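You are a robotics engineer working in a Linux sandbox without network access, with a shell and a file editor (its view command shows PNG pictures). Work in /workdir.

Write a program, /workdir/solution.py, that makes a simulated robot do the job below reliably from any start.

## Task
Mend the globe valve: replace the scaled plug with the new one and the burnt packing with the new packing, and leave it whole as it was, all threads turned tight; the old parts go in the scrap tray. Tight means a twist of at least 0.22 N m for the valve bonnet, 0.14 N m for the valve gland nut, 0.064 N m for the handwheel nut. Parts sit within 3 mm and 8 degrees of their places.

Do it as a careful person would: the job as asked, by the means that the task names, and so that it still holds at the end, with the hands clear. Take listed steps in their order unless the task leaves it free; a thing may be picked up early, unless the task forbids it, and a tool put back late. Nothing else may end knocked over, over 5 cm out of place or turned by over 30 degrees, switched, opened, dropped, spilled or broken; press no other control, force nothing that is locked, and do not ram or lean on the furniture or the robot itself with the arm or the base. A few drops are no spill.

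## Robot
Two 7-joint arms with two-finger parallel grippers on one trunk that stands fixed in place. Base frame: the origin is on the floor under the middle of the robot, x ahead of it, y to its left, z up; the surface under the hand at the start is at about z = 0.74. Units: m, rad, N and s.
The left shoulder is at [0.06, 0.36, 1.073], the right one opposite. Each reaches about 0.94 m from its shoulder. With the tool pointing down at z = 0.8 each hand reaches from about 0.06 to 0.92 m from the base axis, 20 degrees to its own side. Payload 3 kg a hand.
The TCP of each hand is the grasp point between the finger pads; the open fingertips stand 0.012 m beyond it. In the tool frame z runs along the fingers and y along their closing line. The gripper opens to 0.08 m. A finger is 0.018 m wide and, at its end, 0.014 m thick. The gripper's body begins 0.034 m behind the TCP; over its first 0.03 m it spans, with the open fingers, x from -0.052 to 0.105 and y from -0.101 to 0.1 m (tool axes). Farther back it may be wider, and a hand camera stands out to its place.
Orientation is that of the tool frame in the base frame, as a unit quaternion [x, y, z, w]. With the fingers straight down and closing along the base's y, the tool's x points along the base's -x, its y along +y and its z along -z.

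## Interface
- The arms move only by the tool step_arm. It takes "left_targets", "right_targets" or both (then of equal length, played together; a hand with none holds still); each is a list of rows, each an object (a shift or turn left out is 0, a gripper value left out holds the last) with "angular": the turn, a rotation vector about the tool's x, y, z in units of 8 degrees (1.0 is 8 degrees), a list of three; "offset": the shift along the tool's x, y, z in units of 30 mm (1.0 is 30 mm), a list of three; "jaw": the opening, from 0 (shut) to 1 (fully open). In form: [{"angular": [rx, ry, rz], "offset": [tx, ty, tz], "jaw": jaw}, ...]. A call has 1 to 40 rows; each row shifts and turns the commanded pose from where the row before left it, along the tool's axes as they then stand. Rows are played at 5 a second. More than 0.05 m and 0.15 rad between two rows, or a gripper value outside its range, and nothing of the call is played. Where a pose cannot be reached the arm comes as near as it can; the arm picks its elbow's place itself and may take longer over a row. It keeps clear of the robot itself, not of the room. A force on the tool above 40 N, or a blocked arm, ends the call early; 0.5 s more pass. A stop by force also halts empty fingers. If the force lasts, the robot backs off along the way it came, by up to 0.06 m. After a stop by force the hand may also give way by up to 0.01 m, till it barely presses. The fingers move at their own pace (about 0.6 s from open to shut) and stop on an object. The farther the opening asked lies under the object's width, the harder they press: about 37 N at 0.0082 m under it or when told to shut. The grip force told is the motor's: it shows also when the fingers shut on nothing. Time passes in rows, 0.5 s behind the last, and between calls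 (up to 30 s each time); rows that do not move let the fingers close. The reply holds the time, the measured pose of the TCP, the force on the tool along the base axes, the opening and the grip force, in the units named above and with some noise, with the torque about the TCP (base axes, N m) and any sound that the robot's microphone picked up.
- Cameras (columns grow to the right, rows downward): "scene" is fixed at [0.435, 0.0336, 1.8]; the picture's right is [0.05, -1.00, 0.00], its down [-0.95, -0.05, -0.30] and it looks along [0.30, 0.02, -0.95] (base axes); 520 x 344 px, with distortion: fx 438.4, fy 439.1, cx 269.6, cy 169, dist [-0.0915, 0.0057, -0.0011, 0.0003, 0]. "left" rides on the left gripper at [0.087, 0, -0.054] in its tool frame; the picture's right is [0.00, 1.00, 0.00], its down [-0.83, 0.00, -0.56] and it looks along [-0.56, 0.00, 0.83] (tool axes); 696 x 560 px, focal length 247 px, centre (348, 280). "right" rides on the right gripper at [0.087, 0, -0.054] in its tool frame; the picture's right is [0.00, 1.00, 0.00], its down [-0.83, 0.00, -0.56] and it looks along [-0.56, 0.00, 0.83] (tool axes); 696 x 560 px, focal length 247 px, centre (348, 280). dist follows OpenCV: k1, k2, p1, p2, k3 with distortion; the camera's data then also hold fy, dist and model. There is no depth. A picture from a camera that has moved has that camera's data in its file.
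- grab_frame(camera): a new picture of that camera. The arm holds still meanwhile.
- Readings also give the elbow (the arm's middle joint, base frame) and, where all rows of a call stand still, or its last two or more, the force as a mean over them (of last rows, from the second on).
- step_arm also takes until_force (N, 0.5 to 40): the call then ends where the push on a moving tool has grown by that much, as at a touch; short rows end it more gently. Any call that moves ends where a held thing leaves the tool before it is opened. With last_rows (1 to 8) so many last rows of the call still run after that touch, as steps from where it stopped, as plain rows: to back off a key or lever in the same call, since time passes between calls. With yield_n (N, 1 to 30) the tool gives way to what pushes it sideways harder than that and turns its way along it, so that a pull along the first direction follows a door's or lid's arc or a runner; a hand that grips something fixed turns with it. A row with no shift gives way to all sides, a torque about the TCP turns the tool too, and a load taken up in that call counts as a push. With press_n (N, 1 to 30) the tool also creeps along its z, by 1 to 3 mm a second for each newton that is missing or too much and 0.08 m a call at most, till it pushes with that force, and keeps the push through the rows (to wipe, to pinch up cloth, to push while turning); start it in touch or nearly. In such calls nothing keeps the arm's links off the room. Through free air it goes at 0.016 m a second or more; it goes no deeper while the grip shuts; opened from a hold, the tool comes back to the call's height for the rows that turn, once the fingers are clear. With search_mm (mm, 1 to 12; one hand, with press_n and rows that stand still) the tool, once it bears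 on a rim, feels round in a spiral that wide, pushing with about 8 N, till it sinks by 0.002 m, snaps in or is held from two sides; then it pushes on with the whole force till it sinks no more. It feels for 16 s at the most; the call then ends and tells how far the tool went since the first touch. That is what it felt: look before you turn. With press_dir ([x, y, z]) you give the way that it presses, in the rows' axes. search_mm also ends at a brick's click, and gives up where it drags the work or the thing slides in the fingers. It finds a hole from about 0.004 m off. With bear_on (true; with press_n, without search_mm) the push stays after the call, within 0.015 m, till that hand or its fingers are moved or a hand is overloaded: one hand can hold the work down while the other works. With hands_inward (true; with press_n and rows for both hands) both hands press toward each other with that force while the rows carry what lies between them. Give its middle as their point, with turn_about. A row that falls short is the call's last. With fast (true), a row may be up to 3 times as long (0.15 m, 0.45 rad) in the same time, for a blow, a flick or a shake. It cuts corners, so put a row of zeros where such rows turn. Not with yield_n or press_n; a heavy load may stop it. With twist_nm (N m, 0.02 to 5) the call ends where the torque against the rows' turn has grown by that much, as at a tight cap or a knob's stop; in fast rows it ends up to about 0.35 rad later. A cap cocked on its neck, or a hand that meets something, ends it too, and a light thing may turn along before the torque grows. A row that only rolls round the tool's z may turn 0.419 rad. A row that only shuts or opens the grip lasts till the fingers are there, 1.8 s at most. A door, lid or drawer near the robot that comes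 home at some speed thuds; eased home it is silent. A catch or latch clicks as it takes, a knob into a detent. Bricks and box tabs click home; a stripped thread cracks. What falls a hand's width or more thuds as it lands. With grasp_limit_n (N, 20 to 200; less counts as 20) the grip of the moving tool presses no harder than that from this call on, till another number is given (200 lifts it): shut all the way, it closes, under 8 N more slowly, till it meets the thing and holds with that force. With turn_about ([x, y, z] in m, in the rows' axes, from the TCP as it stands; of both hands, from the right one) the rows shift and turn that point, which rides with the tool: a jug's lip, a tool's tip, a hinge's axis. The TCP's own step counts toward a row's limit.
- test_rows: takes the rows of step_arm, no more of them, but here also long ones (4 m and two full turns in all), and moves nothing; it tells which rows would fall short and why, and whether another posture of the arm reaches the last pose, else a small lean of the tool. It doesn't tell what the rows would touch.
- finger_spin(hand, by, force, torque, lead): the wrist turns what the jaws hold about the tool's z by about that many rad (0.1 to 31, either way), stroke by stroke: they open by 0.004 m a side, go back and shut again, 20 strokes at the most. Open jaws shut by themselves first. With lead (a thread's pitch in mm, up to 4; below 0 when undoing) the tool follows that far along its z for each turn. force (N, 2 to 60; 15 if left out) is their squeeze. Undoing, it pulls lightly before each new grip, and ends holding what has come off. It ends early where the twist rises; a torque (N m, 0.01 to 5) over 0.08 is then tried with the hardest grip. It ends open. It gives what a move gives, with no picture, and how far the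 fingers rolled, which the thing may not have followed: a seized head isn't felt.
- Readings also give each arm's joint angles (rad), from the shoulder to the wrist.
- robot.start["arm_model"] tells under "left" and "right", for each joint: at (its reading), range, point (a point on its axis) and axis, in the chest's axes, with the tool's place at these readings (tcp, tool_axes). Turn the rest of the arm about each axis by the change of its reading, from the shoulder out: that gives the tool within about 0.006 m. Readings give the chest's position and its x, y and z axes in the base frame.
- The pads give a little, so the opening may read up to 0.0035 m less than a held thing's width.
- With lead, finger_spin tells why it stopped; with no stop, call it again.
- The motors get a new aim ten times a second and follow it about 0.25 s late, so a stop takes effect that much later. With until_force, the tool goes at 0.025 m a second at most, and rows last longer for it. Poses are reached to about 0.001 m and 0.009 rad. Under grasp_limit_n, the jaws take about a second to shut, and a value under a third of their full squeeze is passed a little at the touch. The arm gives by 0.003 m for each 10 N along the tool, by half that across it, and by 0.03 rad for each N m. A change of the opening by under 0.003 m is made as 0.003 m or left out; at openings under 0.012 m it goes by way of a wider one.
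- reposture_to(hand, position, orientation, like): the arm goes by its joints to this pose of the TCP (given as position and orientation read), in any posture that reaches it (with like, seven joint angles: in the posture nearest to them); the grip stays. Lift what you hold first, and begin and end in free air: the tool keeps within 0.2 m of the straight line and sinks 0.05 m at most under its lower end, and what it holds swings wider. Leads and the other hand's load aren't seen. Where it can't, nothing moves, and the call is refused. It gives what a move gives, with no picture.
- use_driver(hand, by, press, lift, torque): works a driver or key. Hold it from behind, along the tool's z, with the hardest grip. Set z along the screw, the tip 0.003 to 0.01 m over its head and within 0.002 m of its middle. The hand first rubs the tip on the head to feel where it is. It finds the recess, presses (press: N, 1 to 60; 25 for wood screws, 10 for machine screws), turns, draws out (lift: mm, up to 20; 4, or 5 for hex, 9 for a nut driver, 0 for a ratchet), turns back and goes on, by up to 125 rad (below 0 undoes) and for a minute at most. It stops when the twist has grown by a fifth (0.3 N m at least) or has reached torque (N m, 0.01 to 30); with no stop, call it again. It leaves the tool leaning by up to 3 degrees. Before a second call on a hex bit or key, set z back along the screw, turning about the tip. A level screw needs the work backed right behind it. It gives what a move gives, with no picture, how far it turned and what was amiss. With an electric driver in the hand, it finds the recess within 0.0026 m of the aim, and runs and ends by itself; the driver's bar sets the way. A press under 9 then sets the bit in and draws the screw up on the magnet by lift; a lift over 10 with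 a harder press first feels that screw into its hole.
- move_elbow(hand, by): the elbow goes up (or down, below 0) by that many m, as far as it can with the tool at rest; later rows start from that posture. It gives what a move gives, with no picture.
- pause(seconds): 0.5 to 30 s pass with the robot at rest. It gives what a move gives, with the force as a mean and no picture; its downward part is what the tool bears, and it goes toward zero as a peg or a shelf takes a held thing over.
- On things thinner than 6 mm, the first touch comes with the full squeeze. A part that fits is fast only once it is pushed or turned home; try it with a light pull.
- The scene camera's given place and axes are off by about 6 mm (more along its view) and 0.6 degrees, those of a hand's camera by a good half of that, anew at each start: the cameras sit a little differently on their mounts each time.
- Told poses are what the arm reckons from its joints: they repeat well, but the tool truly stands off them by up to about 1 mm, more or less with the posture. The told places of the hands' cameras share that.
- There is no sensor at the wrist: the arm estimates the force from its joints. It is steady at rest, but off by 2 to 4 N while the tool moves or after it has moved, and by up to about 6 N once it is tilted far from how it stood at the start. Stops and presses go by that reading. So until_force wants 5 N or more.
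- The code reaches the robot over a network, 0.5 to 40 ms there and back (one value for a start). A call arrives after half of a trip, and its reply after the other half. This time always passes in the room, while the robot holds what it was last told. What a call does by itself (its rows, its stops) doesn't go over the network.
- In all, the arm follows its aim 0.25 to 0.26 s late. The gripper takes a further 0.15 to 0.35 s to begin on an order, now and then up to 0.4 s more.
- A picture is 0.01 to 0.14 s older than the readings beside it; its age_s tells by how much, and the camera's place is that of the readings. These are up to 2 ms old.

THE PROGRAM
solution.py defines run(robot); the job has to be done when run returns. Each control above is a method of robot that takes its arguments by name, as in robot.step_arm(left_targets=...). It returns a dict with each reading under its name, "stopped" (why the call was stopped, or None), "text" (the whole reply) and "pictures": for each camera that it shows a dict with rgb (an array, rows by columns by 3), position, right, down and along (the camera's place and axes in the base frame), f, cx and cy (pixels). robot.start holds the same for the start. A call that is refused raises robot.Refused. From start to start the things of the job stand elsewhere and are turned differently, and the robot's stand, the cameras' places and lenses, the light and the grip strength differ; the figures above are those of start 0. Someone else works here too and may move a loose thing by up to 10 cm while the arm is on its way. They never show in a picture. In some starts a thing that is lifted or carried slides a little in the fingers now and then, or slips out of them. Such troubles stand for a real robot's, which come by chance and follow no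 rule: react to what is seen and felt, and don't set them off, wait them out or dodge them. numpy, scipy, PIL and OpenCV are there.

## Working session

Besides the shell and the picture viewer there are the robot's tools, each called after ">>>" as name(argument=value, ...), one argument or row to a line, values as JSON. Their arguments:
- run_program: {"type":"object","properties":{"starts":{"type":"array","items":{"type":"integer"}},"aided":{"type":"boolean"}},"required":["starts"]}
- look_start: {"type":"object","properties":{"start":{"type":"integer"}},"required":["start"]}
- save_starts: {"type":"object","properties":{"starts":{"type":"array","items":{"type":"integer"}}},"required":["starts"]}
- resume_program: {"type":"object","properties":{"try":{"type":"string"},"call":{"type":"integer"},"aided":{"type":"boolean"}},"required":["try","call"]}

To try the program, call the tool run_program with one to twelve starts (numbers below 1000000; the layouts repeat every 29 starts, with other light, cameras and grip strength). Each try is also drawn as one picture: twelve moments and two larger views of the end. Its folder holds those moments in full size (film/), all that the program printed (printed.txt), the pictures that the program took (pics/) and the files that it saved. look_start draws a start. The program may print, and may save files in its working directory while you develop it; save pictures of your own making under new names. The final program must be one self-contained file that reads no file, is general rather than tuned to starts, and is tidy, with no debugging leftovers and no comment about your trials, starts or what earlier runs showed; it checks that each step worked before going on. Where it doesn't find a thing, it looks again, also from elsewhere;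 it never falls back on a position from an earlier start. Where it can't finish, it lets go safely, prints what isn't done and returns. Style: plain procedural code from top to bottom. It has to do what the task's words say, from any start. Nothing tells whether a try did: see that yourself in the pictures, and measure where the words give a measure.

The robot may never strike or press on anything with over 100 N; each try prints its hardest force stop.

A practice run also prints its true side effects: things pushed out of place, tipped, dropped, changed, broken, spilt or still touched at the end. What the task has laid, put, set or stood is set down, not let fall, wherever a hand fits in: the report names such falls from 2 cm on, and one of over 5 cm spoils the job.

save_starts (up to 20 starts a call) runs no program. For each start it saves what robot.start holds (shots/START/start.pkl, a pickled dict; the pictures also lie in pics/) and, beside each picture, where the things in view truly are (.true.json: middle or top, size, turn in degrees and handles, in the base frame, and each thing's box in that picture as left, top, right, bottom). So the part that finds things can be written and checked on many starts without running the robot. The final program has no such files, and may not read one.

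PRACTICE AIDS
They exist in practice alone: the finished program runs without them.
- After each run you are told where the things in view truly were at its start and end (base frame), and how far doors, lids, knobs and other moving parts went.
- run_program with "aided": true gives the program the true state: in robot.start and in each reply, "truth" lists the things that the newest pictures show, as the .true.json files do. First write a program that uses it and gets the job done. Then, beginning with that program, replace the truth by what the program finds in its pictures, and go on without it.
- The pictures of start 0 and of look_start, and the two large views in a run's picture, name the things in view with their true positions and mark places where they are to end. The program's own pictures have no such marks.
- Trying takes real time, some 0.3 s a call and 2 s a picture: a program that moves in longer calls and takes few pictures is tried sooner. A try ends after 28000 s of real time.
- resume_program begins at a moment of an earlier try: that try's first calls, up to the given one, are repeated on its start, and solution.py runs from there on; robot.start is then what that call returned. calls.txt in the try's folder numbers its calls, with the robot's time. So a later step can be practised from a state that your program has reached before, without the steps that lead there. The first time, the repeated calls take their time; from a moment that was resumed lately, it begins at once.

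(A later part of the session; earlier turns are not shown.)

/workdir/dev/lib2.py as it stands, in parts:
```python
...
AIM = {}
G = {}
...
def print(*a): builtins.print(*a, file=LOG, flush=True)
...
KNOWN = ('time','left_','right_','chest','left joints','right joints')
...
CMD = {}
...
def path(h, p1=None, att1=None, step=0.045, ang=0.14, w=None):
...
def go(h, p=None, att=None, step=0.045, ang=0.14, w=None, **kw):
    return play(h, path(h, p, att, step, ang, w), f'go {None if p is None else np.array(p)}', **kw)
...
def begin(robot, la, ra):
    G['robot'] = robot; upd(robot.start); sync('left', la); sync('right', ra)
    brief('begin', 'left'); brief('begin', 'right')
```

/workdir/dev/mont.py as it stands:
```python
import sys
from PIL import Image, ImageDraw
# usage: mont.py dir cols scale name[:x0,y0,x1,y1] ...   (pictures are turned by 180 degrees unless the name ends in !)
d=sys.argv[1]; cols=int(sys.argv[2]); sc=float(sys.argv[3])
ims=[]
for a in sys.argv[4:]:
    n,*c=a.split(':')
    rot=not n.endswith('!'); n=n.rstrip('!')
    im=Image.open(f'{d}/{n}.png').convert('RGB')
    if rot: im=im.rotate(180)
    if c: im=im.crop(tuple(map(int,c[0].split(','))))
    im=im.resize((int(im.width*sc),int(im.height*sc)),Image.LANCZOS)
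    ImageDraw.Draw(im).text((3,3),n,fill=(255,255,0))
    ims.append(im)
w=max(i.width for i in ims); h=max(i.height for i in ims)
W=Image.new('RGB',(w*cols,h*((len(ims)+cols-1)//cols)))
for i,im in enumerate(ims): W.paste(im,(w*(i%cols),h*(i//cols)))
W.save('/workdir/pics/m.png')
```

```bash
cd /workdir; for d in runs/027_*; do echo == $d; grep "MOVED\|FAIL\|skip\|     |" $d/log.txt | grep -v "a touch\|grew\|grown" | cut -c1-200 | sort | uniq -c | sort -rn | head -8; grep "^@@ [0-9]" $d/log.txt | awk '{k=$3$4; if ($5=="a") printf "\n%s ", k; $1="";$2="";$3="";$4="";$6=""; printf "|%s", $0}' | tr -s ' ' | sed 's/ 0.0[0-9]* 3[0-9.]*//g'; echo; done
```

```text
== runs/027_start31
      6      | stopped in row 5 (left hand): the force on the tool changed by as much as was asked; the commanded pose now lies on the row's line, as far along as the tool got

newplug | a [-0. -0. 23.] 0 -78.0 0.011 43.7| b [-0. -1. 22.] 0 -78.0 0.011 44.0| c [ 0. -0. 23.] 0 -78.0 0.011 43.8| d [ 0. 0. 24.] 0 -78.0 0.011 43.8| e [ 0. 0. 23.] 0 -78.0 0.011 43.9
newpacking | a [-0. -1. 10.] 0 167.0 0.0167 44.2| b [-0. -1. 11.] 0 167.0 0.0167 44.0| c [ 0. 0. 11.] 0 167.0 0.0167 44.4| d [-0. -0. 11.] 0 167.0 0.0167 43.9| e [-0. 0. 12.] 0 167.0 0.0167 44.2
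newplug | a [ 0. -0. 24.] 1 -78.0 0.011 43.9| b [ 1. 0. 24.] 1 -78.0 0.011 44.0| c [ 1. -1. 24.] 1 -78.0 0.011 44.3| d [ 1. 0. 24.] 1 -78.0 0.011 44.4| e [ 1. -1. 24.] 1 -78.0 0.011 44.1
newpacking | a [-0. -0. 10.] 0 167.0 0.0167 44.0| b [ 0. -0. 11.] 0 167.0 0.0167 44.2| c [ 0. -0. 11.] 0 167.0 0.0167 44.1| d [-0. -0. 11.] 0 167.0 0.0167 43.4| e [-0. 0. 11.] 0 167.0 0.0167 44.3
newplug | a [-1. -0. 23.] 1 -78.0 0.011 43.7| b [-0. -0. 23.] 1 -78.0 0.011 44.4| c [-1. -0. 24.] 1 -77.0 0.011 44.3| d [-0. -0. 23.] 0 -77.0 0.011 44.1| e [-1. -0. 24.] 0 -77.0 0.011 43.8
newpacking | a [-0. -0. 11.] 0 168.0 0.0167 43.7| b [-0. 0. 12.] 0 168.0 0.0167 44.2| c [-1. 0. 11.] 0 168.0 0.0167 44.1| d [-0. 0. 11.] 0 168.0 0.0167 43.9| e [-1. 0. 11.] 0 168.0 0.0167 43.8
== runs/027_start33
      4      | stopped in row 5 (left hand): the force on the tool changed by as much as was asked; the commanded pose now lies on the row's line, as far along as the tool got
      1      | stopped in row 4 (left hand): the force on the tool changed by as much as was asked; the commanded pose now lies on the row's line, as far along as the tool got

newplug | a [ 1. 0. 24.] 1 92.0 0.0112 42.3| b [ 1. 0. 24.] 1 92.0 0.0112 42.2| c [ 0. 1. 24.] 1 92.0 0.0112 42.1| d [ 0. -0. 24.] 1 92.0 0.0112 41.9| e [ 0. 1. 24.] 1 92.0 0.0112 41.8
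newpacking | a [-1. 0. 11.] 0 3.0 0.0164 41.8| b [-1. 0. 11.] 0 3.0 0.0164 42.5| c [-1. 0. 11.] 0 3.0 0.0164 41.9| d [-1. -0. 11.] 0 3.0 0.0164 42.2| e [-1. -0. 11.] 0 3.0 0.0164 42.2
newplug | a [-0. 0. 23.] 0 92.0 0.0112 42.3| b [-1. 0. 23.] 0 92.0 0.0112 42.1| c [-0. 0. 23.] 0 92.0 0.0112 41.7| d [-0. 0. 23.] 0 92.0 0.0112 42.2| e [-0. -1. 23.] 0 92.0 0.0112 41.9
newpacking | a [ 1. -0. 11.] 0 2.0 0.0164 42.1| b [ 1. 0. 12.] 0 2.0 0.0164 42.3| c [ 0. -0. 12.] 0 2.0 0.0164 42.2| d [ 0. 0. 11.] 0 2.0 0.0164 42.5| e [-0. 0. 12.] 0 2.0 0.0164 42.1
newplug | a [-0. 0. 23.] 0 92.0 0.0112 42.2| b [-1. 0. 23.] 0 92.0 0.0112 41.8| c [-1. 0. 26.] 0 91.0 0.0109 42.0| d [-1. -0. 25.] 0 91.0 0.0109 42.0| e [-1. 0. 25.] 0 91.0 0.0109 42.0
newpacking | a [-0. -0. 11.] 0 2.0 0.0164 42.2| b [-0. 0. 11.] 0 1.0 0.0164 41.8| c [ 0. 0. 11.] 0 1.0 0.0164 42.1| d [-0. -0. 11.] 0 1.0 0.0164 42.0| e [-0. -0. 11.] 0 1.0 0.0164 41.9
== runs/027_start34
      6      | stopped in row 5 (left hand): the force on the tool changed by as much as was asked; the commanded pose now lies on the row's line, as far along as the tool got

newplug | a [ 0. 0. 23.] 1 55.0| b [-1. -0. 24.] 1 55.0| c [-1. -1. 23.] 1 55.0| d [-0. -1. 23.] 1 55.0| e [-1. 0. 23.] 1 55.0
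newpacking | a [ 1. -0. 11.] 0 -51.0| b [-0. 1. 12.] 0 -51.0| c [ 0. 0. 12.] 0 -51.0| d [-0. -0. 12.] 0 -51.0| e [ 1. -0. 12.] 0 -52.0
newplug | a [ 0. 0. 23.] 1 55.0| b [-0. -0. 24.] 1 55.0| c [ 1. 0. 23.] 1 55.0| d [ 1. 0. 23.] 1 55.0| e [ 0. 1. 23.] 1 55.0
newpacking | a [ 0. 0. 10.] 0 -52.0| b [-0. 0. 10.] 0 -52.0| c [ 1. -1. 11.] 0 -52.0| d [ 1. 1. 11.] 0 -52.0| e [ 0. -0. 11.] 0 -52.0
newplug | a [ 0. 0. 23.] 0 55.0| b [ 0. 0. 23.] 0 55.0| c [ 1. 1. 23.] 0 55.0| d [ 1. 0. 24.] 0 55.0| e [ 1. -0. 24.] 0 55.0
newpacking | a [-0. -0. 10.] 0 -52.0| b [ 0. -0. 11.] 0 -57.0| c [ 0. 0. 11.] 0 -57.0| d [ 0. 0. 11.] 0 -57.0| e [-0. 0. 12.] 0 -57.0
== runs/027_start35
      6      | stopped in row 5 (left hand): the force on the tool changed by as much as was asked; the commanded pose now lies on the row's line, as far along as the tool got

newplug | a [-1. 0. 24.] 1 134.0 0.0112 44.0| b [-1. -0. 24.] 1 134.0 0.0112 44.1| c [-0. 0. 24.] 1 134.0 0.0112 43.8| d [ 0. 0. 23.] 1 134.0 0.0112 44.2| e [-0. 1. 24.] 1 134.0 0.0112 43.4
newpacking | a [ 0. -1. 11.] 0 -123.0 0.0165 43.9| b [ 0. 0. 11.] 0 -123.0 0.0165 44.3| c [ 1. -1. 12.] 0 -123.0 0.0165 43.9| d [ 1. -0. 12.] 0 -123.0 0.0165 43.9| e [ 1. -0. 11.] 0 -123.0 0.0165 44.2
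newplug | a [-1. 0. 23.] 0 134.0 0.0112 44.0| b [-1. -0. 22.] 0 134.0 0.0112 43.8| c [-1. 0. 22.] 0 134.0 0.0112 43.9| d [-1. -0. 23.] 0 134.0 0.0112 44.2| e [-1. -0. 23.] 0 134.0 0.0112 44.6
newpacking | a [-0. 0. 10.] 0 -123.0 0.0165 44.2| b [-0. 0. 11.] 0 -123.0 0.0165 43.8| c [ 0. -0. 11.] 0 -123.0 0.0165 43.7| d [ 0. 0. 11.] 0 -123.0 0.0165 44.2| e [-0. 0. 10.] 0 -123.0 0.0165 43.8
newplug | a [-0. -0. 23.] 0 134.0 0.0112 43.9| b [-1. 0. 23.] 0 134.0 0.0112 43.7| c [-0. 0. 22.] 0 134.0 0.0112 44.1| d [-0. -1. 22.] 0 134.0 0.0112 43.6| e [-0. -0. 23.] 0 134.0 0.0112 44.1
newpacking | a [-0. 0. 10.] 0 -123.0 0.0165 44.0| b [-0. -1. 11.] 0 -123.0 0.0165 43.8| c [ 0. -1. 11.] 0 -123.0 0.0165 44.1| d [ 0. 0. 11.] 0 -123.0 0.0165 44.0| e [-0. -1. 11.] 0 -123.0 0.0165 44.0
== runs/027_start36
      5      | stopped in row 5 (left hand): the force on the tool changed by as much as was asked; the commanded pose now lies on the row's line, as far along as the tool got

newplug | a [-0. 0. 23.] 1 -108.0| b [ 0. -1. 23.] 1 -107.0| c [-0. -1. 23.] 1 -108.0| d [-0. -0. 23.] 1 -108.0| e [-0. 0. 23.] 1 -108.0
newpacking | a [-1. -0. 9.] 0 63.0| b [-1. -0. 10.] 0 63.0| c [-1. -1. 10.] 0 63.0| d [-1. -1. 9.] 0 63.0| e [-1. -0. 10.] 0 63.0
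newplug | a [-0. -0. 24.] 0 -108.0| b [-0. -1. 24.] 0 -108.0| c [-0. 0. 23.] 0 -108.0| d [-0. 0. 24.] 0 -108.0| e [-1. -0. 23.] 0 -108.0
newpacking | a [-1. -0. 10.] 0 63.0| b [-0. -0. 11.] 0 63.0| c [-1. -0. 11.] 0 63.0| d [-1. -0. 11.] 0 63.0| e [-0. -1. 11.] 0 63.0
newplug | a [-1. -0. 23.] 1 -108.0| b [-1. -0. 23.] 1 -108.0| c [-1. -0. 23.] 1 -108.0| d [-1. -1. 23.] 1 -108.0| e [-1. -0. 23.] 1 -108.0
newpacking | a [-1. 0. 11.] 0 63.0| b [-0. -1. 11.] 0 63.0| c [-1. -1. 11.] 0 63.0| d [-1. 0. 11.] 0 63.0| e [-1. -0. 11.] 0 63.0
== runs/027_start38
      6      | stopped in row 5 (left hand): the force on the tool changed by as much as was asked; the commanded pose now lies on the row's line, as far along as the tool got

newplug | a [-0. 0. 23.] 0 -159.0 0.0112 40.1| b [ 1. 1. 23.] 0 -159.0| c [ 1. 0. 23.] 0 -159.0 0.0112 40.1| d [ 0. -0. 23.] 0 -159.0| e [ 0. -0. 23.] 0 -159.0
newpacking | a [-0. 0. 11.] 0 -3.0 0.0166 40.1| b [-1. 1. 10.] 0 -3.0 0.0166 40.0| c [-0. 0. 10.] 0 -3.0 0.0166 40.1| d [-1. -0. 10.] 0 -3.0 0.0166 40.4| e [-1. 0. 11.] 0 -3.0 0.0166 40.5
newplug | a [ 0. 0. 23.] 1 -159.0| b [ 1. 1. 23.] 1 -159.0 0.0112 40.0| c [ 1. 0. 23.] 1 -159.0| d [ 1. 1. 23.] 1 -159.0 0.0112 40.5| e [ 1. 1. 23.] 1 -159.0 0.0112 40.5
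newpacking | a [ 0. -0. 11.] 0 -3.0 0.0164 40.2| b [ 1. 0. 12.] 0 -3.0 0.0164 40.4| c [ 1. 0. 12.] 0 -3.0| d [ 1. 0. 12.] 0 -3.0 0.0164 40.3| e [ 1. -0. 12.] 0 -3.0 0.0164 40.0
newplug | a [-1. 0. 22.] 0 -159.0 0.0112 40.2| b [-0. -0. 22.] 0 -159.0 0.0112 40.2| c [ 0. 0. 22.] 0 -159.0| d [-1. 1. 23.] 0 -159.0| e [-0. 0. 22.] 0 -159.0 0.0112 40.1
newpacking | a [-0. -0. 10.] 0 -3.0 0.0166 40.1| b [-1. 0. 10.] 0 -3.0 0.0166 40.1| c [-1. 1. 12.] 0 -3.0 0.0166 40.1| d [-1. 1. 10.] 0 -3.0 0.0166 40.0| e [-1. 1. 11.] 0 -3.0 0.0166 40.0
== runs/027_start42
     51      | stops so far: 1, the hardest at 40 N
      5      | stopped in row 5 (left hand): the force on the tool changed by as much as was asked; the commanded pose now lies on the row's line, as far along as the tool got
      1      | stopped in row 5 (left hand): the force on the tool passed its limit at 40 N (the readings are from after the stop); the commanded pose is now the measured one

newplug | a [-0. 0. 23.] 0 -163.0| b [-1. 0. 23.] 0 -163.0| c [-1. -0. 23.] 0 -163.0| d [-1. -0. 23.] 0 -163.0| e [-1. 1. 23.] 0 -163.0
newpacking | a [-1. 0. 11.] 0 32.0| b [-1. 0. 12.] 0 32.0| c [-1. -0. 11.] 0 32.0| d [-0. 0. 11.] 0 32.0| e [-1. 0. 11.] 0 32.0
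newplug | a [ 1. 0. 23.] 0 -163.0| b [ 0. 0. 24.] 0 -163.0| c [ 0. 0. 24.] 0 -163.0| d [ 1. 0. 23.] 0 -163.0| e [ 1. 0. 24.] 0 -163.0
newpacking | a [ 0. 0. 10.] 0 31.0| b [-0. 0. 11.] 0 31.0| c [ 0. -0. 10.] 0 31.0| d [-0. 0. 11.] 0 31.0| e [-0. -0. 10.] 0 31.0
newplug | a [-1. 0. 23.] 1 -162.0| b [-0. -0. 23.] 0 -162.0| c [-1. -0. 22.] 1 -162.0| d [-1. 0. 23.] 0 -162.0| e [-0. -1. 23.] 0 -162.0
newpacking | a [-0. 0. 10.] 0 31.0| b [ 1. 0. 11.] 0 31.0| c [ 1. 0. 10.] 0 31.0| d [ 0. 1. 11.] 0 31.0| e [ 0. 0. 10.] 0 31.0
== runs/027_start44
      6      | stopped in row 5 (left hand): the force on the tool changed by as much as was asked; the commanded pose now lies on the row's line, as far along as the tool got

newplug | a [-0. 0. 23.] 0 -44.0| b [-0. 1. 23.] 0 -44.0| c [-0. -0. 23.] 0 -44.0| d [-1. -0. 23.] 0 -44.0| e [-0. 1. 23.] 0 -44.0
newpacking | a [-1. 0. 9.] 0 38.0| b [-0. -0. 10.] 0 38.0| c [-1. 0. 10.] 0 38.0| d [-1. 0. 10.] 0 38.0| e [-1. -0. 10.] 0 38.0
newplug | a [ 0. 0. 23.] 0 -45.0| b [ 1. 1. 23.] 0 -44.0| c [ 1. 1. 23.] 0 -45.0| d [-0. 0. 23.] 0 -45.0| e [ 1. 0. 24.] 0 -45.0
newpacking | a [-0. -0. 10.] 0 38.0| b [-0. 0. 11.] 0 38.0| c [ 0. 1. 11.] 0 38.0| d [ 0. 0. 11.] 0 38.0| e [ 1. 0. 11.] 0 38.0
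newplug | a [ 0. -0. 23.] 1 -45.0| b [-1. -0. 23.] 1 -45.0| c [-0. 0. 23.] 1 -45.0| d [-0. -0. 23.] 1 -45.0| e [-0. 0. 23.] 1 -45.0
newpacking | a [-0. 0. 11.] 0 38.0| b [-0. 1. 10.] 0 38.0| c [ 0. 1. 10.] 0 38.0| d [-0. 0. 10.] 0 38.0| e [ 0. 0. 11.] 0 38.0
```

```bash
cd /workdir; tail -12 runs/027_start33/log.txt | cut -c1-260; echo; grep -B4 -A3 "passed its limit" runs/027_start42/log.txt | cut -c1-260; python dev/mont.py runs/027_start33 3 1 6_d:200,100,500,350 6_e:200,100,500,350 x:200,100,500,350 5_b:200,100,500,350 5_c:200,100,500,350 5_e:200,100,500,350
```

```text
[96.8] l go [0.525 0.249 0.96 ] : p=[0.5249 0.249  0.9592] att=[0. 0. 0.] d=[-0.1  0.  -0.8] e=[ 0.   0.1 -0.1] F=[-0.1, -1.2, -1.3] M=[0.07, 0.09, 0.0] w=0.0164 gf=41.8 q7=0.223
@@ 96.8 new packing b True [-0.  0. 11.] 0 1.0 0.0164 41.8
[98.2] l go [0.45 0.3  0.96] : p=[0.4502 0.3    0.9604] att=[0. 0. 0.] d=[0.2 0.  0.4] e=[0. 0. 0.] F=[1.9, -0.4, 0.1] M=[-0.06, 0.26, 0.01] w=0.0164 gf=42.1 q7=0.108
@@ 98.2 new packing c True [ 0.  0. 11.] 0 1.0 0.0164 42.1
[99.6] l go [0.545 0.25  0.96 ] : p=[0.5457 0.2494 0.9598] att=[0. 0. 0.] d=[ 0.7 -0.6 -0.2] e=[ 0.   0.1 -0.1] F=[-0.3, 0.8, -2.5] M=[-0.17, 0.06, 0.01] w=0.0164 gf=42.0 q7=0.223
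@@ 99.6 new packing d True [-0. -0. 11.] 0 1.0 0.0164 42.0
[101.4] l go [0.545 0.25  0.772] : p=[0.545  0.2492 0.7722] att=[0. 0. 0.] d=[ 0.  -0.8  0.2] e=[-0.1  0.  -0.1] F=[-2.3, -1.3, 0.1] M=[0.23, -0.28, 0.03] w=0.0164 gf=41.9 q7=0.335
@@ 101.4 new packing e True [-0. -0. 11.] 0 1.0 0.0164 41.9
[103.0] l go [0.545 0.25  0.754] {'until_force': 6}: p=[0.5452 0.2492 0.7657] att=[0. 0. 0.] d=[ 0.2 -0.8 11.7] e=[ 0.   0.1 -0.1] F=[0.8, -1.4, -0.6] M=[0.0, 0.13, 0.04] w=0.0164 gf=41.6 q7=0.339
     | stopped in row 4 (left hand): the force on the tool changed by as much as was asked; the commanded pose now lies on the row's line, as far along as the tool got
[104.1] l jaw 0.045 : p=[0.5452 0.2491 0.7657] att=[0. 0. 0.] d=[ 0.  -0.1  0. ] e=[ 0.   0.1 -0.1] F=[0.7, -1.5, -0.5] M=[0.01, 0.13, 0.04] w=0.0446 gf=0.0 q7=0.339
[105.3] l go [0.545 0.25  0.96 ] {'fast': True}: p=[0.5447 0.2505 0.9595] att=[0. 0. 0.] d=[-0.3  0.5 -0.5] e=[-0.1  0.   0. ] F=[0.9, 1.1, -0.3] M=[-0.17, 0.1, -0.09] w=0.0446 gf=0.1 q7=0.223

[34.2] l go [0.455 0.2   0.772] : p=[0.454  0.1997 0.7724] att=[0. 0. 0.] d=[-1.  -0.3  0.4] e=[-0.1 -0.1  0. ] F=[0.6, -0.1, 0.9] M=[0.15, 0.12, -0.1] w=0.0166 gf=37.1 q7=0.578
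@@ 34.2 new packing e True [-1.  0. 11.] 0 32.0 0.0166 37.1
[36.2] l go [0.455 0.2   0.754] {'until_force': 6}: p=[0.455  0.2    0.7568] att=[0. 0. 0.] d=[0.  0.  2.8] e=[0. 0. 0.] F=[0.2, -0.6, 0.7] M=[0.14, 0.03, -0.07] w=0.0166 gf=37.2 q7=0.595
     | stops so far: 1, the hardest at 40 N
     | stopped in row 5 (left hand): the force on the tool passed its limit at 40 N (the readings are from after the stop); the commanded pose is now the measured one
[37.3] l jaw 0.045 : p=[0.4548 0.2    0.7569] att=[0. 0. 0.] d=[-0.2  0.   0.1] e=[0. 0. 0.] F=[0.4, -0.5, 0.5] M=[0.14, 0.04, -0.07] w=0.0445 gf=0.1 q7=0.593
     | stops so far: 1, the hardest at 40 N
[39.2] l go [0.455 0.2   0.96 ] {'fast': True}: p=[0.4561 0.1994 0.9598] att=[0. 0. 0.] d=[ 1.1 -0.6 -0.2] e=[0. 0. 0.] F=[1.0, -1.7, 0.5] M=[0.09, 0.09, -0.04] w=0.0445 gf=0.0 q7=0.318
```

View /workdir/pics/m.png

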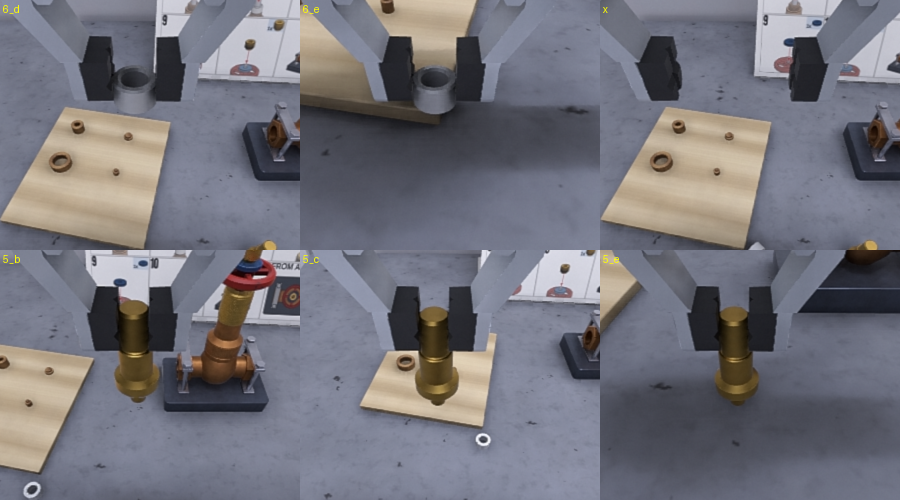

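```bash
cd /workdir; cat dev/lib2.py > solution.py; cat >> solution.py <<'E'
def test(h, legs, tag):
    keep = ([x.copy() for x in AIM[h]], [x.copy() for x in CMD[h]])
    rows = []
    for p, att, ang in legs: rows += path(h, p, att, step=0.3, ang=ang)
    AIM[h], CMD[h] = keep
    t = time.time()
    r = G['robot'].test_rows(**{h+'_targets': rows})
    print(tag, len(rows), round(time.time()-t, 2), {k: v for k, v in r.items() if not k.startswith(KNOWN)})
def run(robot):
    begin(robot, (0, 0, 0), (0, 0, 0))
    go('left', [0.4, 0.42, 1.1])
    h = 'right'
    test(h, [([0.635, -0.02, 0.9], (0, 0, 0), 0.8)], 'ok')
    test(h, [([0.9, -0.02, 0.9], (0, 0, 0), 0.8)], 'far')
    test(h, [([0.635, -0.02, 0.9], (-150, 0, 0), 0.8)], 'q7')
    test(h, [([0.4, 0.38, 1.0], (0, 0, 0), 0.8)], 'self')
    test(h, [([0.635, -0.02, 0.95], (0, 0, 0), 0.8), ([0.635, -0.02, 0.9], (80, 84, 0), 0.4)], 'holder')
    for V in ([0.635, -0.12], [0.635, 0.08], [0.735, 0.03], [0.785, -0.07]):
        al = np.degrees(np.arctan2(V[1]+0.36, V[0]-0.06))
        P = V+[0.851]
        test(h, [(V+[0.97], (al-50, 0, -180), 0.8), (P, (al-50, 38, -180), 0.8), (P, (al-170, 38, -180), 0.2)], f'{V} down from -50 by 10')
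        test(h, [(V+[0.97], (al-50, 0, -180), 0.8), (P, (al-50, 38, -180), 0.8), (P, (al+70, 38, -180), 0.2)], f'{V} up from -50 by 10')
E
```

```text
(no output)
```

>>> run_program(
  starts=[1],
)

```text
start 1: the program ran to its end; ended at 2 s after 14 calls; force stops 0; side effects: none; picture: runs/028_start1/film.png
truly, at the start (base frame, m): new plug middle [0.574, 0.22, 0.774], turned 75.0 degrees; new packing middle [0.648, 0.367, 0.745], turned 31.0 degrees; red handwheel middle [0.635, -0.02, 0.9], turned -90.0 degrees; wheel washer middle [0.635, -0.02, 0.907], turned -90.0 degrees; valve bonnet middle [0.635, -0.02, 0.836], turned -90.0 degrees; valve gland nut middle [0.635, -0.02, 0.868], turned -90.0 degrees; handwheel nut middle [0.635, -0.02, 0.916], turned -90.0 degrees; globe scrap top [0.661, -0.273, 0.744], turned -114.0 degrees; scrap tray middle [0.661, -0.273, 0.751], turned -114.0 degrees; valve spares board middle [0.622, 0.217, 0.75], turned -85.0 degrees; globe valve body middle [0.635, -0.02, 0.781], turned -90.0 degrees
truly, at the end (base frame, m): new plug middle [0.574, 0.22, 0.774], turned 75.0 degrees; new packing middle [0.648, 0.367, 0.745], turned 31.0 degrees; red handwheel middle [0.635, -0.02, 0.9], turned -90.0 degrees; wheel washer middle [0.635, -0.02, 0.907], turned -90.0 degrees; valve bonnet middle [0.635, -0.02, 0.836], turned -90.0 degrees; valve gland nut middle [0.635, -0.02, 0.868], turned -90.0 degrees; handwheel nut middle [0.635, -0.02, 0.916], turned -90.0 degrees; globe scrap top [0.661, -0.273, 0.744], turned -114.0 degrees; scrap tray middle [0.661, -0.273, 0.751], turned -114.0 degrees; globe valve body middle [0.635, -0.02, 0.781], turned -90.0 degrees
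```

```bash
cd /workdir; cut -c1-900 runs/028_start1/log.txt | tail -n +4
```

```text
ok 2 0.06 {'stopped': None, 'text': 'every row is in reach', 'every row is in reach': '', 'pictures': {}}
far 2 0.3 {'stopped': None, 'text': 'right hand would fall short: row 2 (row 2: the arm is stretched; short by 0.115 m and 0.0 rad; no clear posture reaches the last pose from here)', 'right hand would fall short': 'row 2 (row 2: the arm is stretched; short by 0.115 m and 0.0 rad; no clear posture reaches the last pose from here)', 'pictures': {}}
q7 4 0.25 {'stopped': None, 'text': 'right hand would fall short: row 4 (row 4: joint 7 at its end (1 is at the shoulder); short by 0.048 m and 0.367 rad; another posture of the arm reaches the last pose)', 'right hand would fall short': 'row 4 (row 4: joint 7 at its end (1 is at the shoulder); short by 0.048 m and 0.367 rad; another posture of the arm reaches the last pose)', 'pictures': {}}
self 3 0.36 {'stopped': None, 'text': 'right hand would fall short: row 3 (row 3: the arm would meet the other arm; short by 0.112 m and 0.0 rad; no clear posture reaches the last pose from here)', 'right hand would fall short': 'row 3 (row 3: the arm would meet the other arm; short by 0.112 m and 0.0 rad; no clear posture reaches the last pose from here)', 'pictures': {}}
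holder 8 0.44 {'stopped': None, 'text': 'every row is in reach', 'every row is in reach': '', 'pictures': {}}
[0.635, -0.12] down from -50 by 10 16 0.08 {'stopped': None, 'text': 'every row is in reach', 'every row is in reach': '', 'pictures': {}}
[0.635, -0.12] up from -50 by 10 16 0.55 {'stopped': None, 'text': 'right hand would fall short: row 16 (row 16: joint 2, 7 at its end (1 is at the shoulder); short by 0.002 m and 0.192 rad; another posture of the arm reaches the last pose)', 'right hand would fall short': 'row 16 (row 16: joint 2, 7 at its end (1 is at the shoulder); short by 0.002 m and 0.192 rad; another posture of the arm reaches the last pose)', 'pictures': {}}
[0.635, 0.08] down from -50 by 10 16 0.61 {'stopped': None, 'text': 'right hand would fall short: row 12, 13, 14, 15, 16 (row 12: the arm is stretched; short by 0.001 m and 0.07 rad; no clear posture reaches the last pose from here; it does with the tool turned by [0.384, -0.349, 0.0] rad about the base axes)', 'right hand would fall short': 'row 12, 13, 14, 15, 16 (row 12: the arm is stretched; short by 0.001 m and 0.07 rad; no clear posture reaches the last pose from here; it does with the tool turned by [0.384, -0.349, 0.0] rad about the base axes)', 'pictures': {}}
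[0.635, 0.08] up from -50 by 10 16 0.58 {'stopped': None, 'text': 'right hand would fall short: row 15, 16 (row 15: joint 2, 7 at its end (1 is at the shoulder); short by 0.002 m and 0.105 rad; another posture of the arm reaches the last pose)', 'right hand would fall short': 'row 15, 16 (row 15: joint 2, 7 at its end (1 is at the shoulder); short by 0.002 m and 0.105 rad; another posture of the arm reaches the last pose)', 'pictures': {}}
[0.735, 0.03] down from -50 by 10 16 0.51 {'stopped': None, 'text': 'right hand would fall short: row 10, 11, 12, 13, 14, 15, 16 (row 10: the arm is stretched; short by 0.002 m and 0.122 rad; no clear posture reaches the last pose from here)', 'right hand would fall short': 'row 10, 11, 12, 13, 14, 15, 16 (row 10: the arm is stretched; short by 0.002 m and 0.122 rad; no clear posture reaches the last pose from here)', 'pictures': {}}
[0.735, 0.03] up from -50 by 10 16 0.5 {'stopped': None, 'text': 'right hand would fall short: row 15, 16 (row 15: joint 2, 7 at its end (1 is at the shoulder); short by 0.001 m and 0.175 rad; another posture of the arm reaches the last pose)', 'right hand would fall short': 'row 15, 16 (row 15: joint 2, 7 at its end (1 is at the shoulder); short by 0.001 m and 0.175 rad; another posture of the arm reaches the last pose)', 'pictures': {}}
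[0.785, -0.07] down from -50 by 10 16 0.48 {'stopped': None, 'text': 'right hand would fall short: row 10, 11, 12, 13, 14, 15, 16 (row 10: the arm is stretched; short by 0.001 m and 0.14 rad; no clear posture reaches the last pose from here)', 'right hand would fall short': 'row 10, 11, 12, 13, 14, 15, 16 (row 10: the arm is stretched; short by 0.001 m and 0.14 rad; no clear posture reaches the last pose from here)', 'pictures': {}}
[0.785, -0.07] up from -50 by 10 16 0.48 {'stopped': None, 'text': 'right hand would fall short: row 15, 16 (row 15: joint 2, 7 at its end (1 is at the shoulder); short by 0.001 m and 0.175 rad; another posture of the arm reaches the last pose)', 'right hand would fall short': 'row 15, 16 (row 15: joint 2, 7 at its end (1 is at the shoulder); short by 0.001 m and 0.175 rad; another posture of the arm reaches the last pose)', 'pictures': {}}
```

```bash
cd /workdir; grep "^\[" runs/010_start1/printed.txt | sed -n 3,18p | cut -c1-200; python - <<'E'
import re,glob,numpy as np
D={}
for f in glob.glob('/workdir/runs/027_*/log.txt'):
    prev=None
    for l in open(f):
        m=re.match(r"\[[\d.]+\] l (go|jaw) (\[.*?\]|[\d.]+) (\{.*?\})?: p=\[(.*?)\] att=.*? d=\[(.*?)\]",l)
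        if m:
            k=(m.group(1), m.group(3), m.group(2).split()[-1][:4] if m.group(1)=='go' else '')
            if k[2]==']': k=(k[0],k[1],m.group(2).split()[-2][:4])
            D.setdefault(k,[]).append(np.array(m.group(5).split(),float))
for k,v in sorted(D.items(),key=str):
    if len(v)>8: v=np.array(v); print(k,len(v),v.mean(0).round(2),v.std(0).round(2),np.abs(v).max(0))
E
```

```text
[233.5] r go [ 0.635 -0.02   1.   ] : p=[ 0.6348 -0.0203  0.9998] att=[248.   0.   0.] e=[-0.2  0.   0.1] F=[-0.6, 0.8, -0.1] M=[-0.07, -0.06, -0.12] w=0.016 gf=38.0 q7=-3.498
[236.2] r go None {'fast': True}: p=[ 0.6354 -0.0206  0.9995] att=[0. 0. 0.] e=[0.  0.2 0.5] F=[-0.4, -0.3, -0.8] M=[-0.1, -0.01, -0.17] w=0.016 gf=37.9 q7=0.579
[238.7] r go [ 0.5  -0.2   0.99] : p=[ 0.5014 -0.2     0.9905] att=[0. 0. 0.] e=[0.  0.2 0.1] F=[-1.4, 0.0, 1.8] M=[-0.02, -0.08, -0.23] w=0.016 gf=38.2 q7=0.33
[241.0] r go [ 0.5  -0.2   0.77] : p=[ 0.4999 -0.2009  0.7701] att=[0. 0. 0.] e=[0.  0.2 0.1] F=[1.4, 0.7, 0.6] M=[-0.14, 0.17, -0.12] w=0.016 gf=38.0 q7=0.433
[241.7] r still : p=[ 0.5    -0.2009  0.7701] att=[0. 0. 0.] e=[0.  0.2 0.1] F=[1.3, 0.5, 0.5] M=[-0.11, 0.17, -0.13] w=0.016 gf=37.7 q7=0.433
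[242.4] r still : p=[ 0.4999 -0.2009  0.7701] att=[0. 0. 0.] e=[0.  0.2 0.1] F=[1.1, 0.3, 0.5] M=[-0.1, 0.14, -0.12] w=0.016 gf=37.9 q7=0.433
[243.1] r still : p=[ 0.5    -0.2009  0.7701] att=[0. 0. 0.] e=[0.  0.2 0.1] F=[1.1, 0.6, 0.5] M=[-0.12, 0.15, -0.12] w=0.016 gf=37.8 q7=0.433
[243.8] r go [ 0.5003 -0.2     0.77  ] : p=[ 0.5    -0.2009  0.7701] att=[0. 0. 0.] e=[0.  0.2 0.1] F=[1.3, 0.6, 0.6] M=[-0.13, 0.17, -0.13] w=0.016 gf=37.8 q7=0.433
[244.6] r go [ 0.5006 -0.2     0.77  ] : p=[ 0.5004 -0.2004  0.7699] att=[0. 0. 0.] e=[0.  0.2 0.1] F=[0.8, 0.6, 0.0] M=[-0.01, 0.11, -0.17] w=0.016 gf=38.3 q7=0.433
[245.3] r go [ 0.5009 -0.2     0.77  ] : p=[ 0.5005 -0.2005  0.77  ] att=[0. 0. 0.] e=[0.  0.2 0.1] F=[0.7, 0.7, -0.2] M=[-0.02, 0.1, -0.18] w=0.016 gf=38.4 q7=0.433
[246.0] r go [ 0.5012 -0.2     0.77  ] : p=[ 0.5005 -0.2005  0.77  ] att=[0. 0. 0.] e=[0.  0.2 0.1] F=[0.6, 0.8, 0.0] M=[-0.03, 0.1, -0.18] w=0.016 gf=37.8 q7=0.433
[246.7] r go [ 0.5  -0.2   0.77] : p=[ 0.5005 -0.2005  0.77  ] att=[0. 0. 0.] e=[0.  0.2 0.1] F=[0.5, 0.7, 0.0] M=[-0.02, 0.09, -0.18] w=0.016 gf=37.5 q7=0.433
[248.7] r go [ 0.5   -0.2    0.752] {'until_force': 5}: p=[ 0.5004 -0.2007  0.7564] att=[0. 0. 0.] e=[0.  0.2 0.1] F=[-1.1, 0.6, 0.2] M=[-0.06, -0.16, 0.05] w=0.016 gf=38.1 q7=0.438
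[249.9] r jaw 0.03 : p=[ 0.5004 -0.2007  0.7564] att=[0. 0. 0.] e=[0.  0.2 0.1] F=[-1.0, 0.7, 0.2] M=[-0.07, -0.15, 0.05] w=0.0301 gf=0.1 q7=0.438
[251.2] l jaw 0.08 : p=[ 0.6339 -0.0176  0.8992] att=[-80.  84.   0.] e=[-0.1  0.  -0. ] F=[2.3, -1.4, -5.4] M=[-0.32, 0.15, -0.41] w=0.08 gf=0.0 q7=-2.681
[252.2] l go [0.6235 0.0412 0.9053] : p=[0.6231 0.0407 0.9056] att=[-80.  84.   0.] e=[ 0.   0.  -0.1] F=[3.6, -0.5, -3.7] M=[-0.26, 0.08, -0.49] w=0.08 gf=0.0 q7=-2.683
('go', "{'fast': True}", '0.84') 48 [-0.27 -0.15  0.34] [0.44 0.53 0.76] [1.4 1.8 2.5]
('go', "{'fast': True}", '0.96') 96 [-0.25 -0.02 -0.07] [0.53 0.71 0.45] [1.5 1.9 1. ]
('go', "{'until_force': 6}", '0.75') 24 [-0.02  0.01  2.78] [0.39 0.64 1.94] [ 0.8  1.4 11.7]
('go', "{'until_force': 6}", '0.78') 24 [ 0.07 -0.08  3.09] [0.41 0.56 0.61] [0.9 1.2 5.4]
('go', None, '0.75') 21 [-0.25  0.02 -0.06] [0.34 0.47 0.55] [1.  0.9 1.3]
('go', None, '0.76') 24 [-0.2  -0.01 -0.06] [0.5  0.52 0.45] [1.2 1.3 1.2]
('go', None, '0.77') 27 [-0.28 -0.09  0.28] [0.48 0.71 0.42] [1.4 2.  1.3]
('go', None, '0.78') 18 [-0.12 -0.09  0.13] [0.51 0.21 0.47] [1.3 0.4 1.2]
('go', None, '0.79') 24 [-0.09 -0.02  0.07] [0.47 0.37 0.37] [1.1 1.  0.9]
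('go', None, '0.80') 30 [-0.14 -0.09  0.25] [0.46 0.51 0.5 ] [1.1 1.3 1.5]
('go', None, '0.96') 144 [-0.29 -0.03 -0.07] [0.57 0.7  0.42] [1.5 2.1 1.1]
('jaw', None, '') 96 [-0.13  0.01  0.07] [0.35 0.41 0.5 ] [1.2 1.4 2.9]
```

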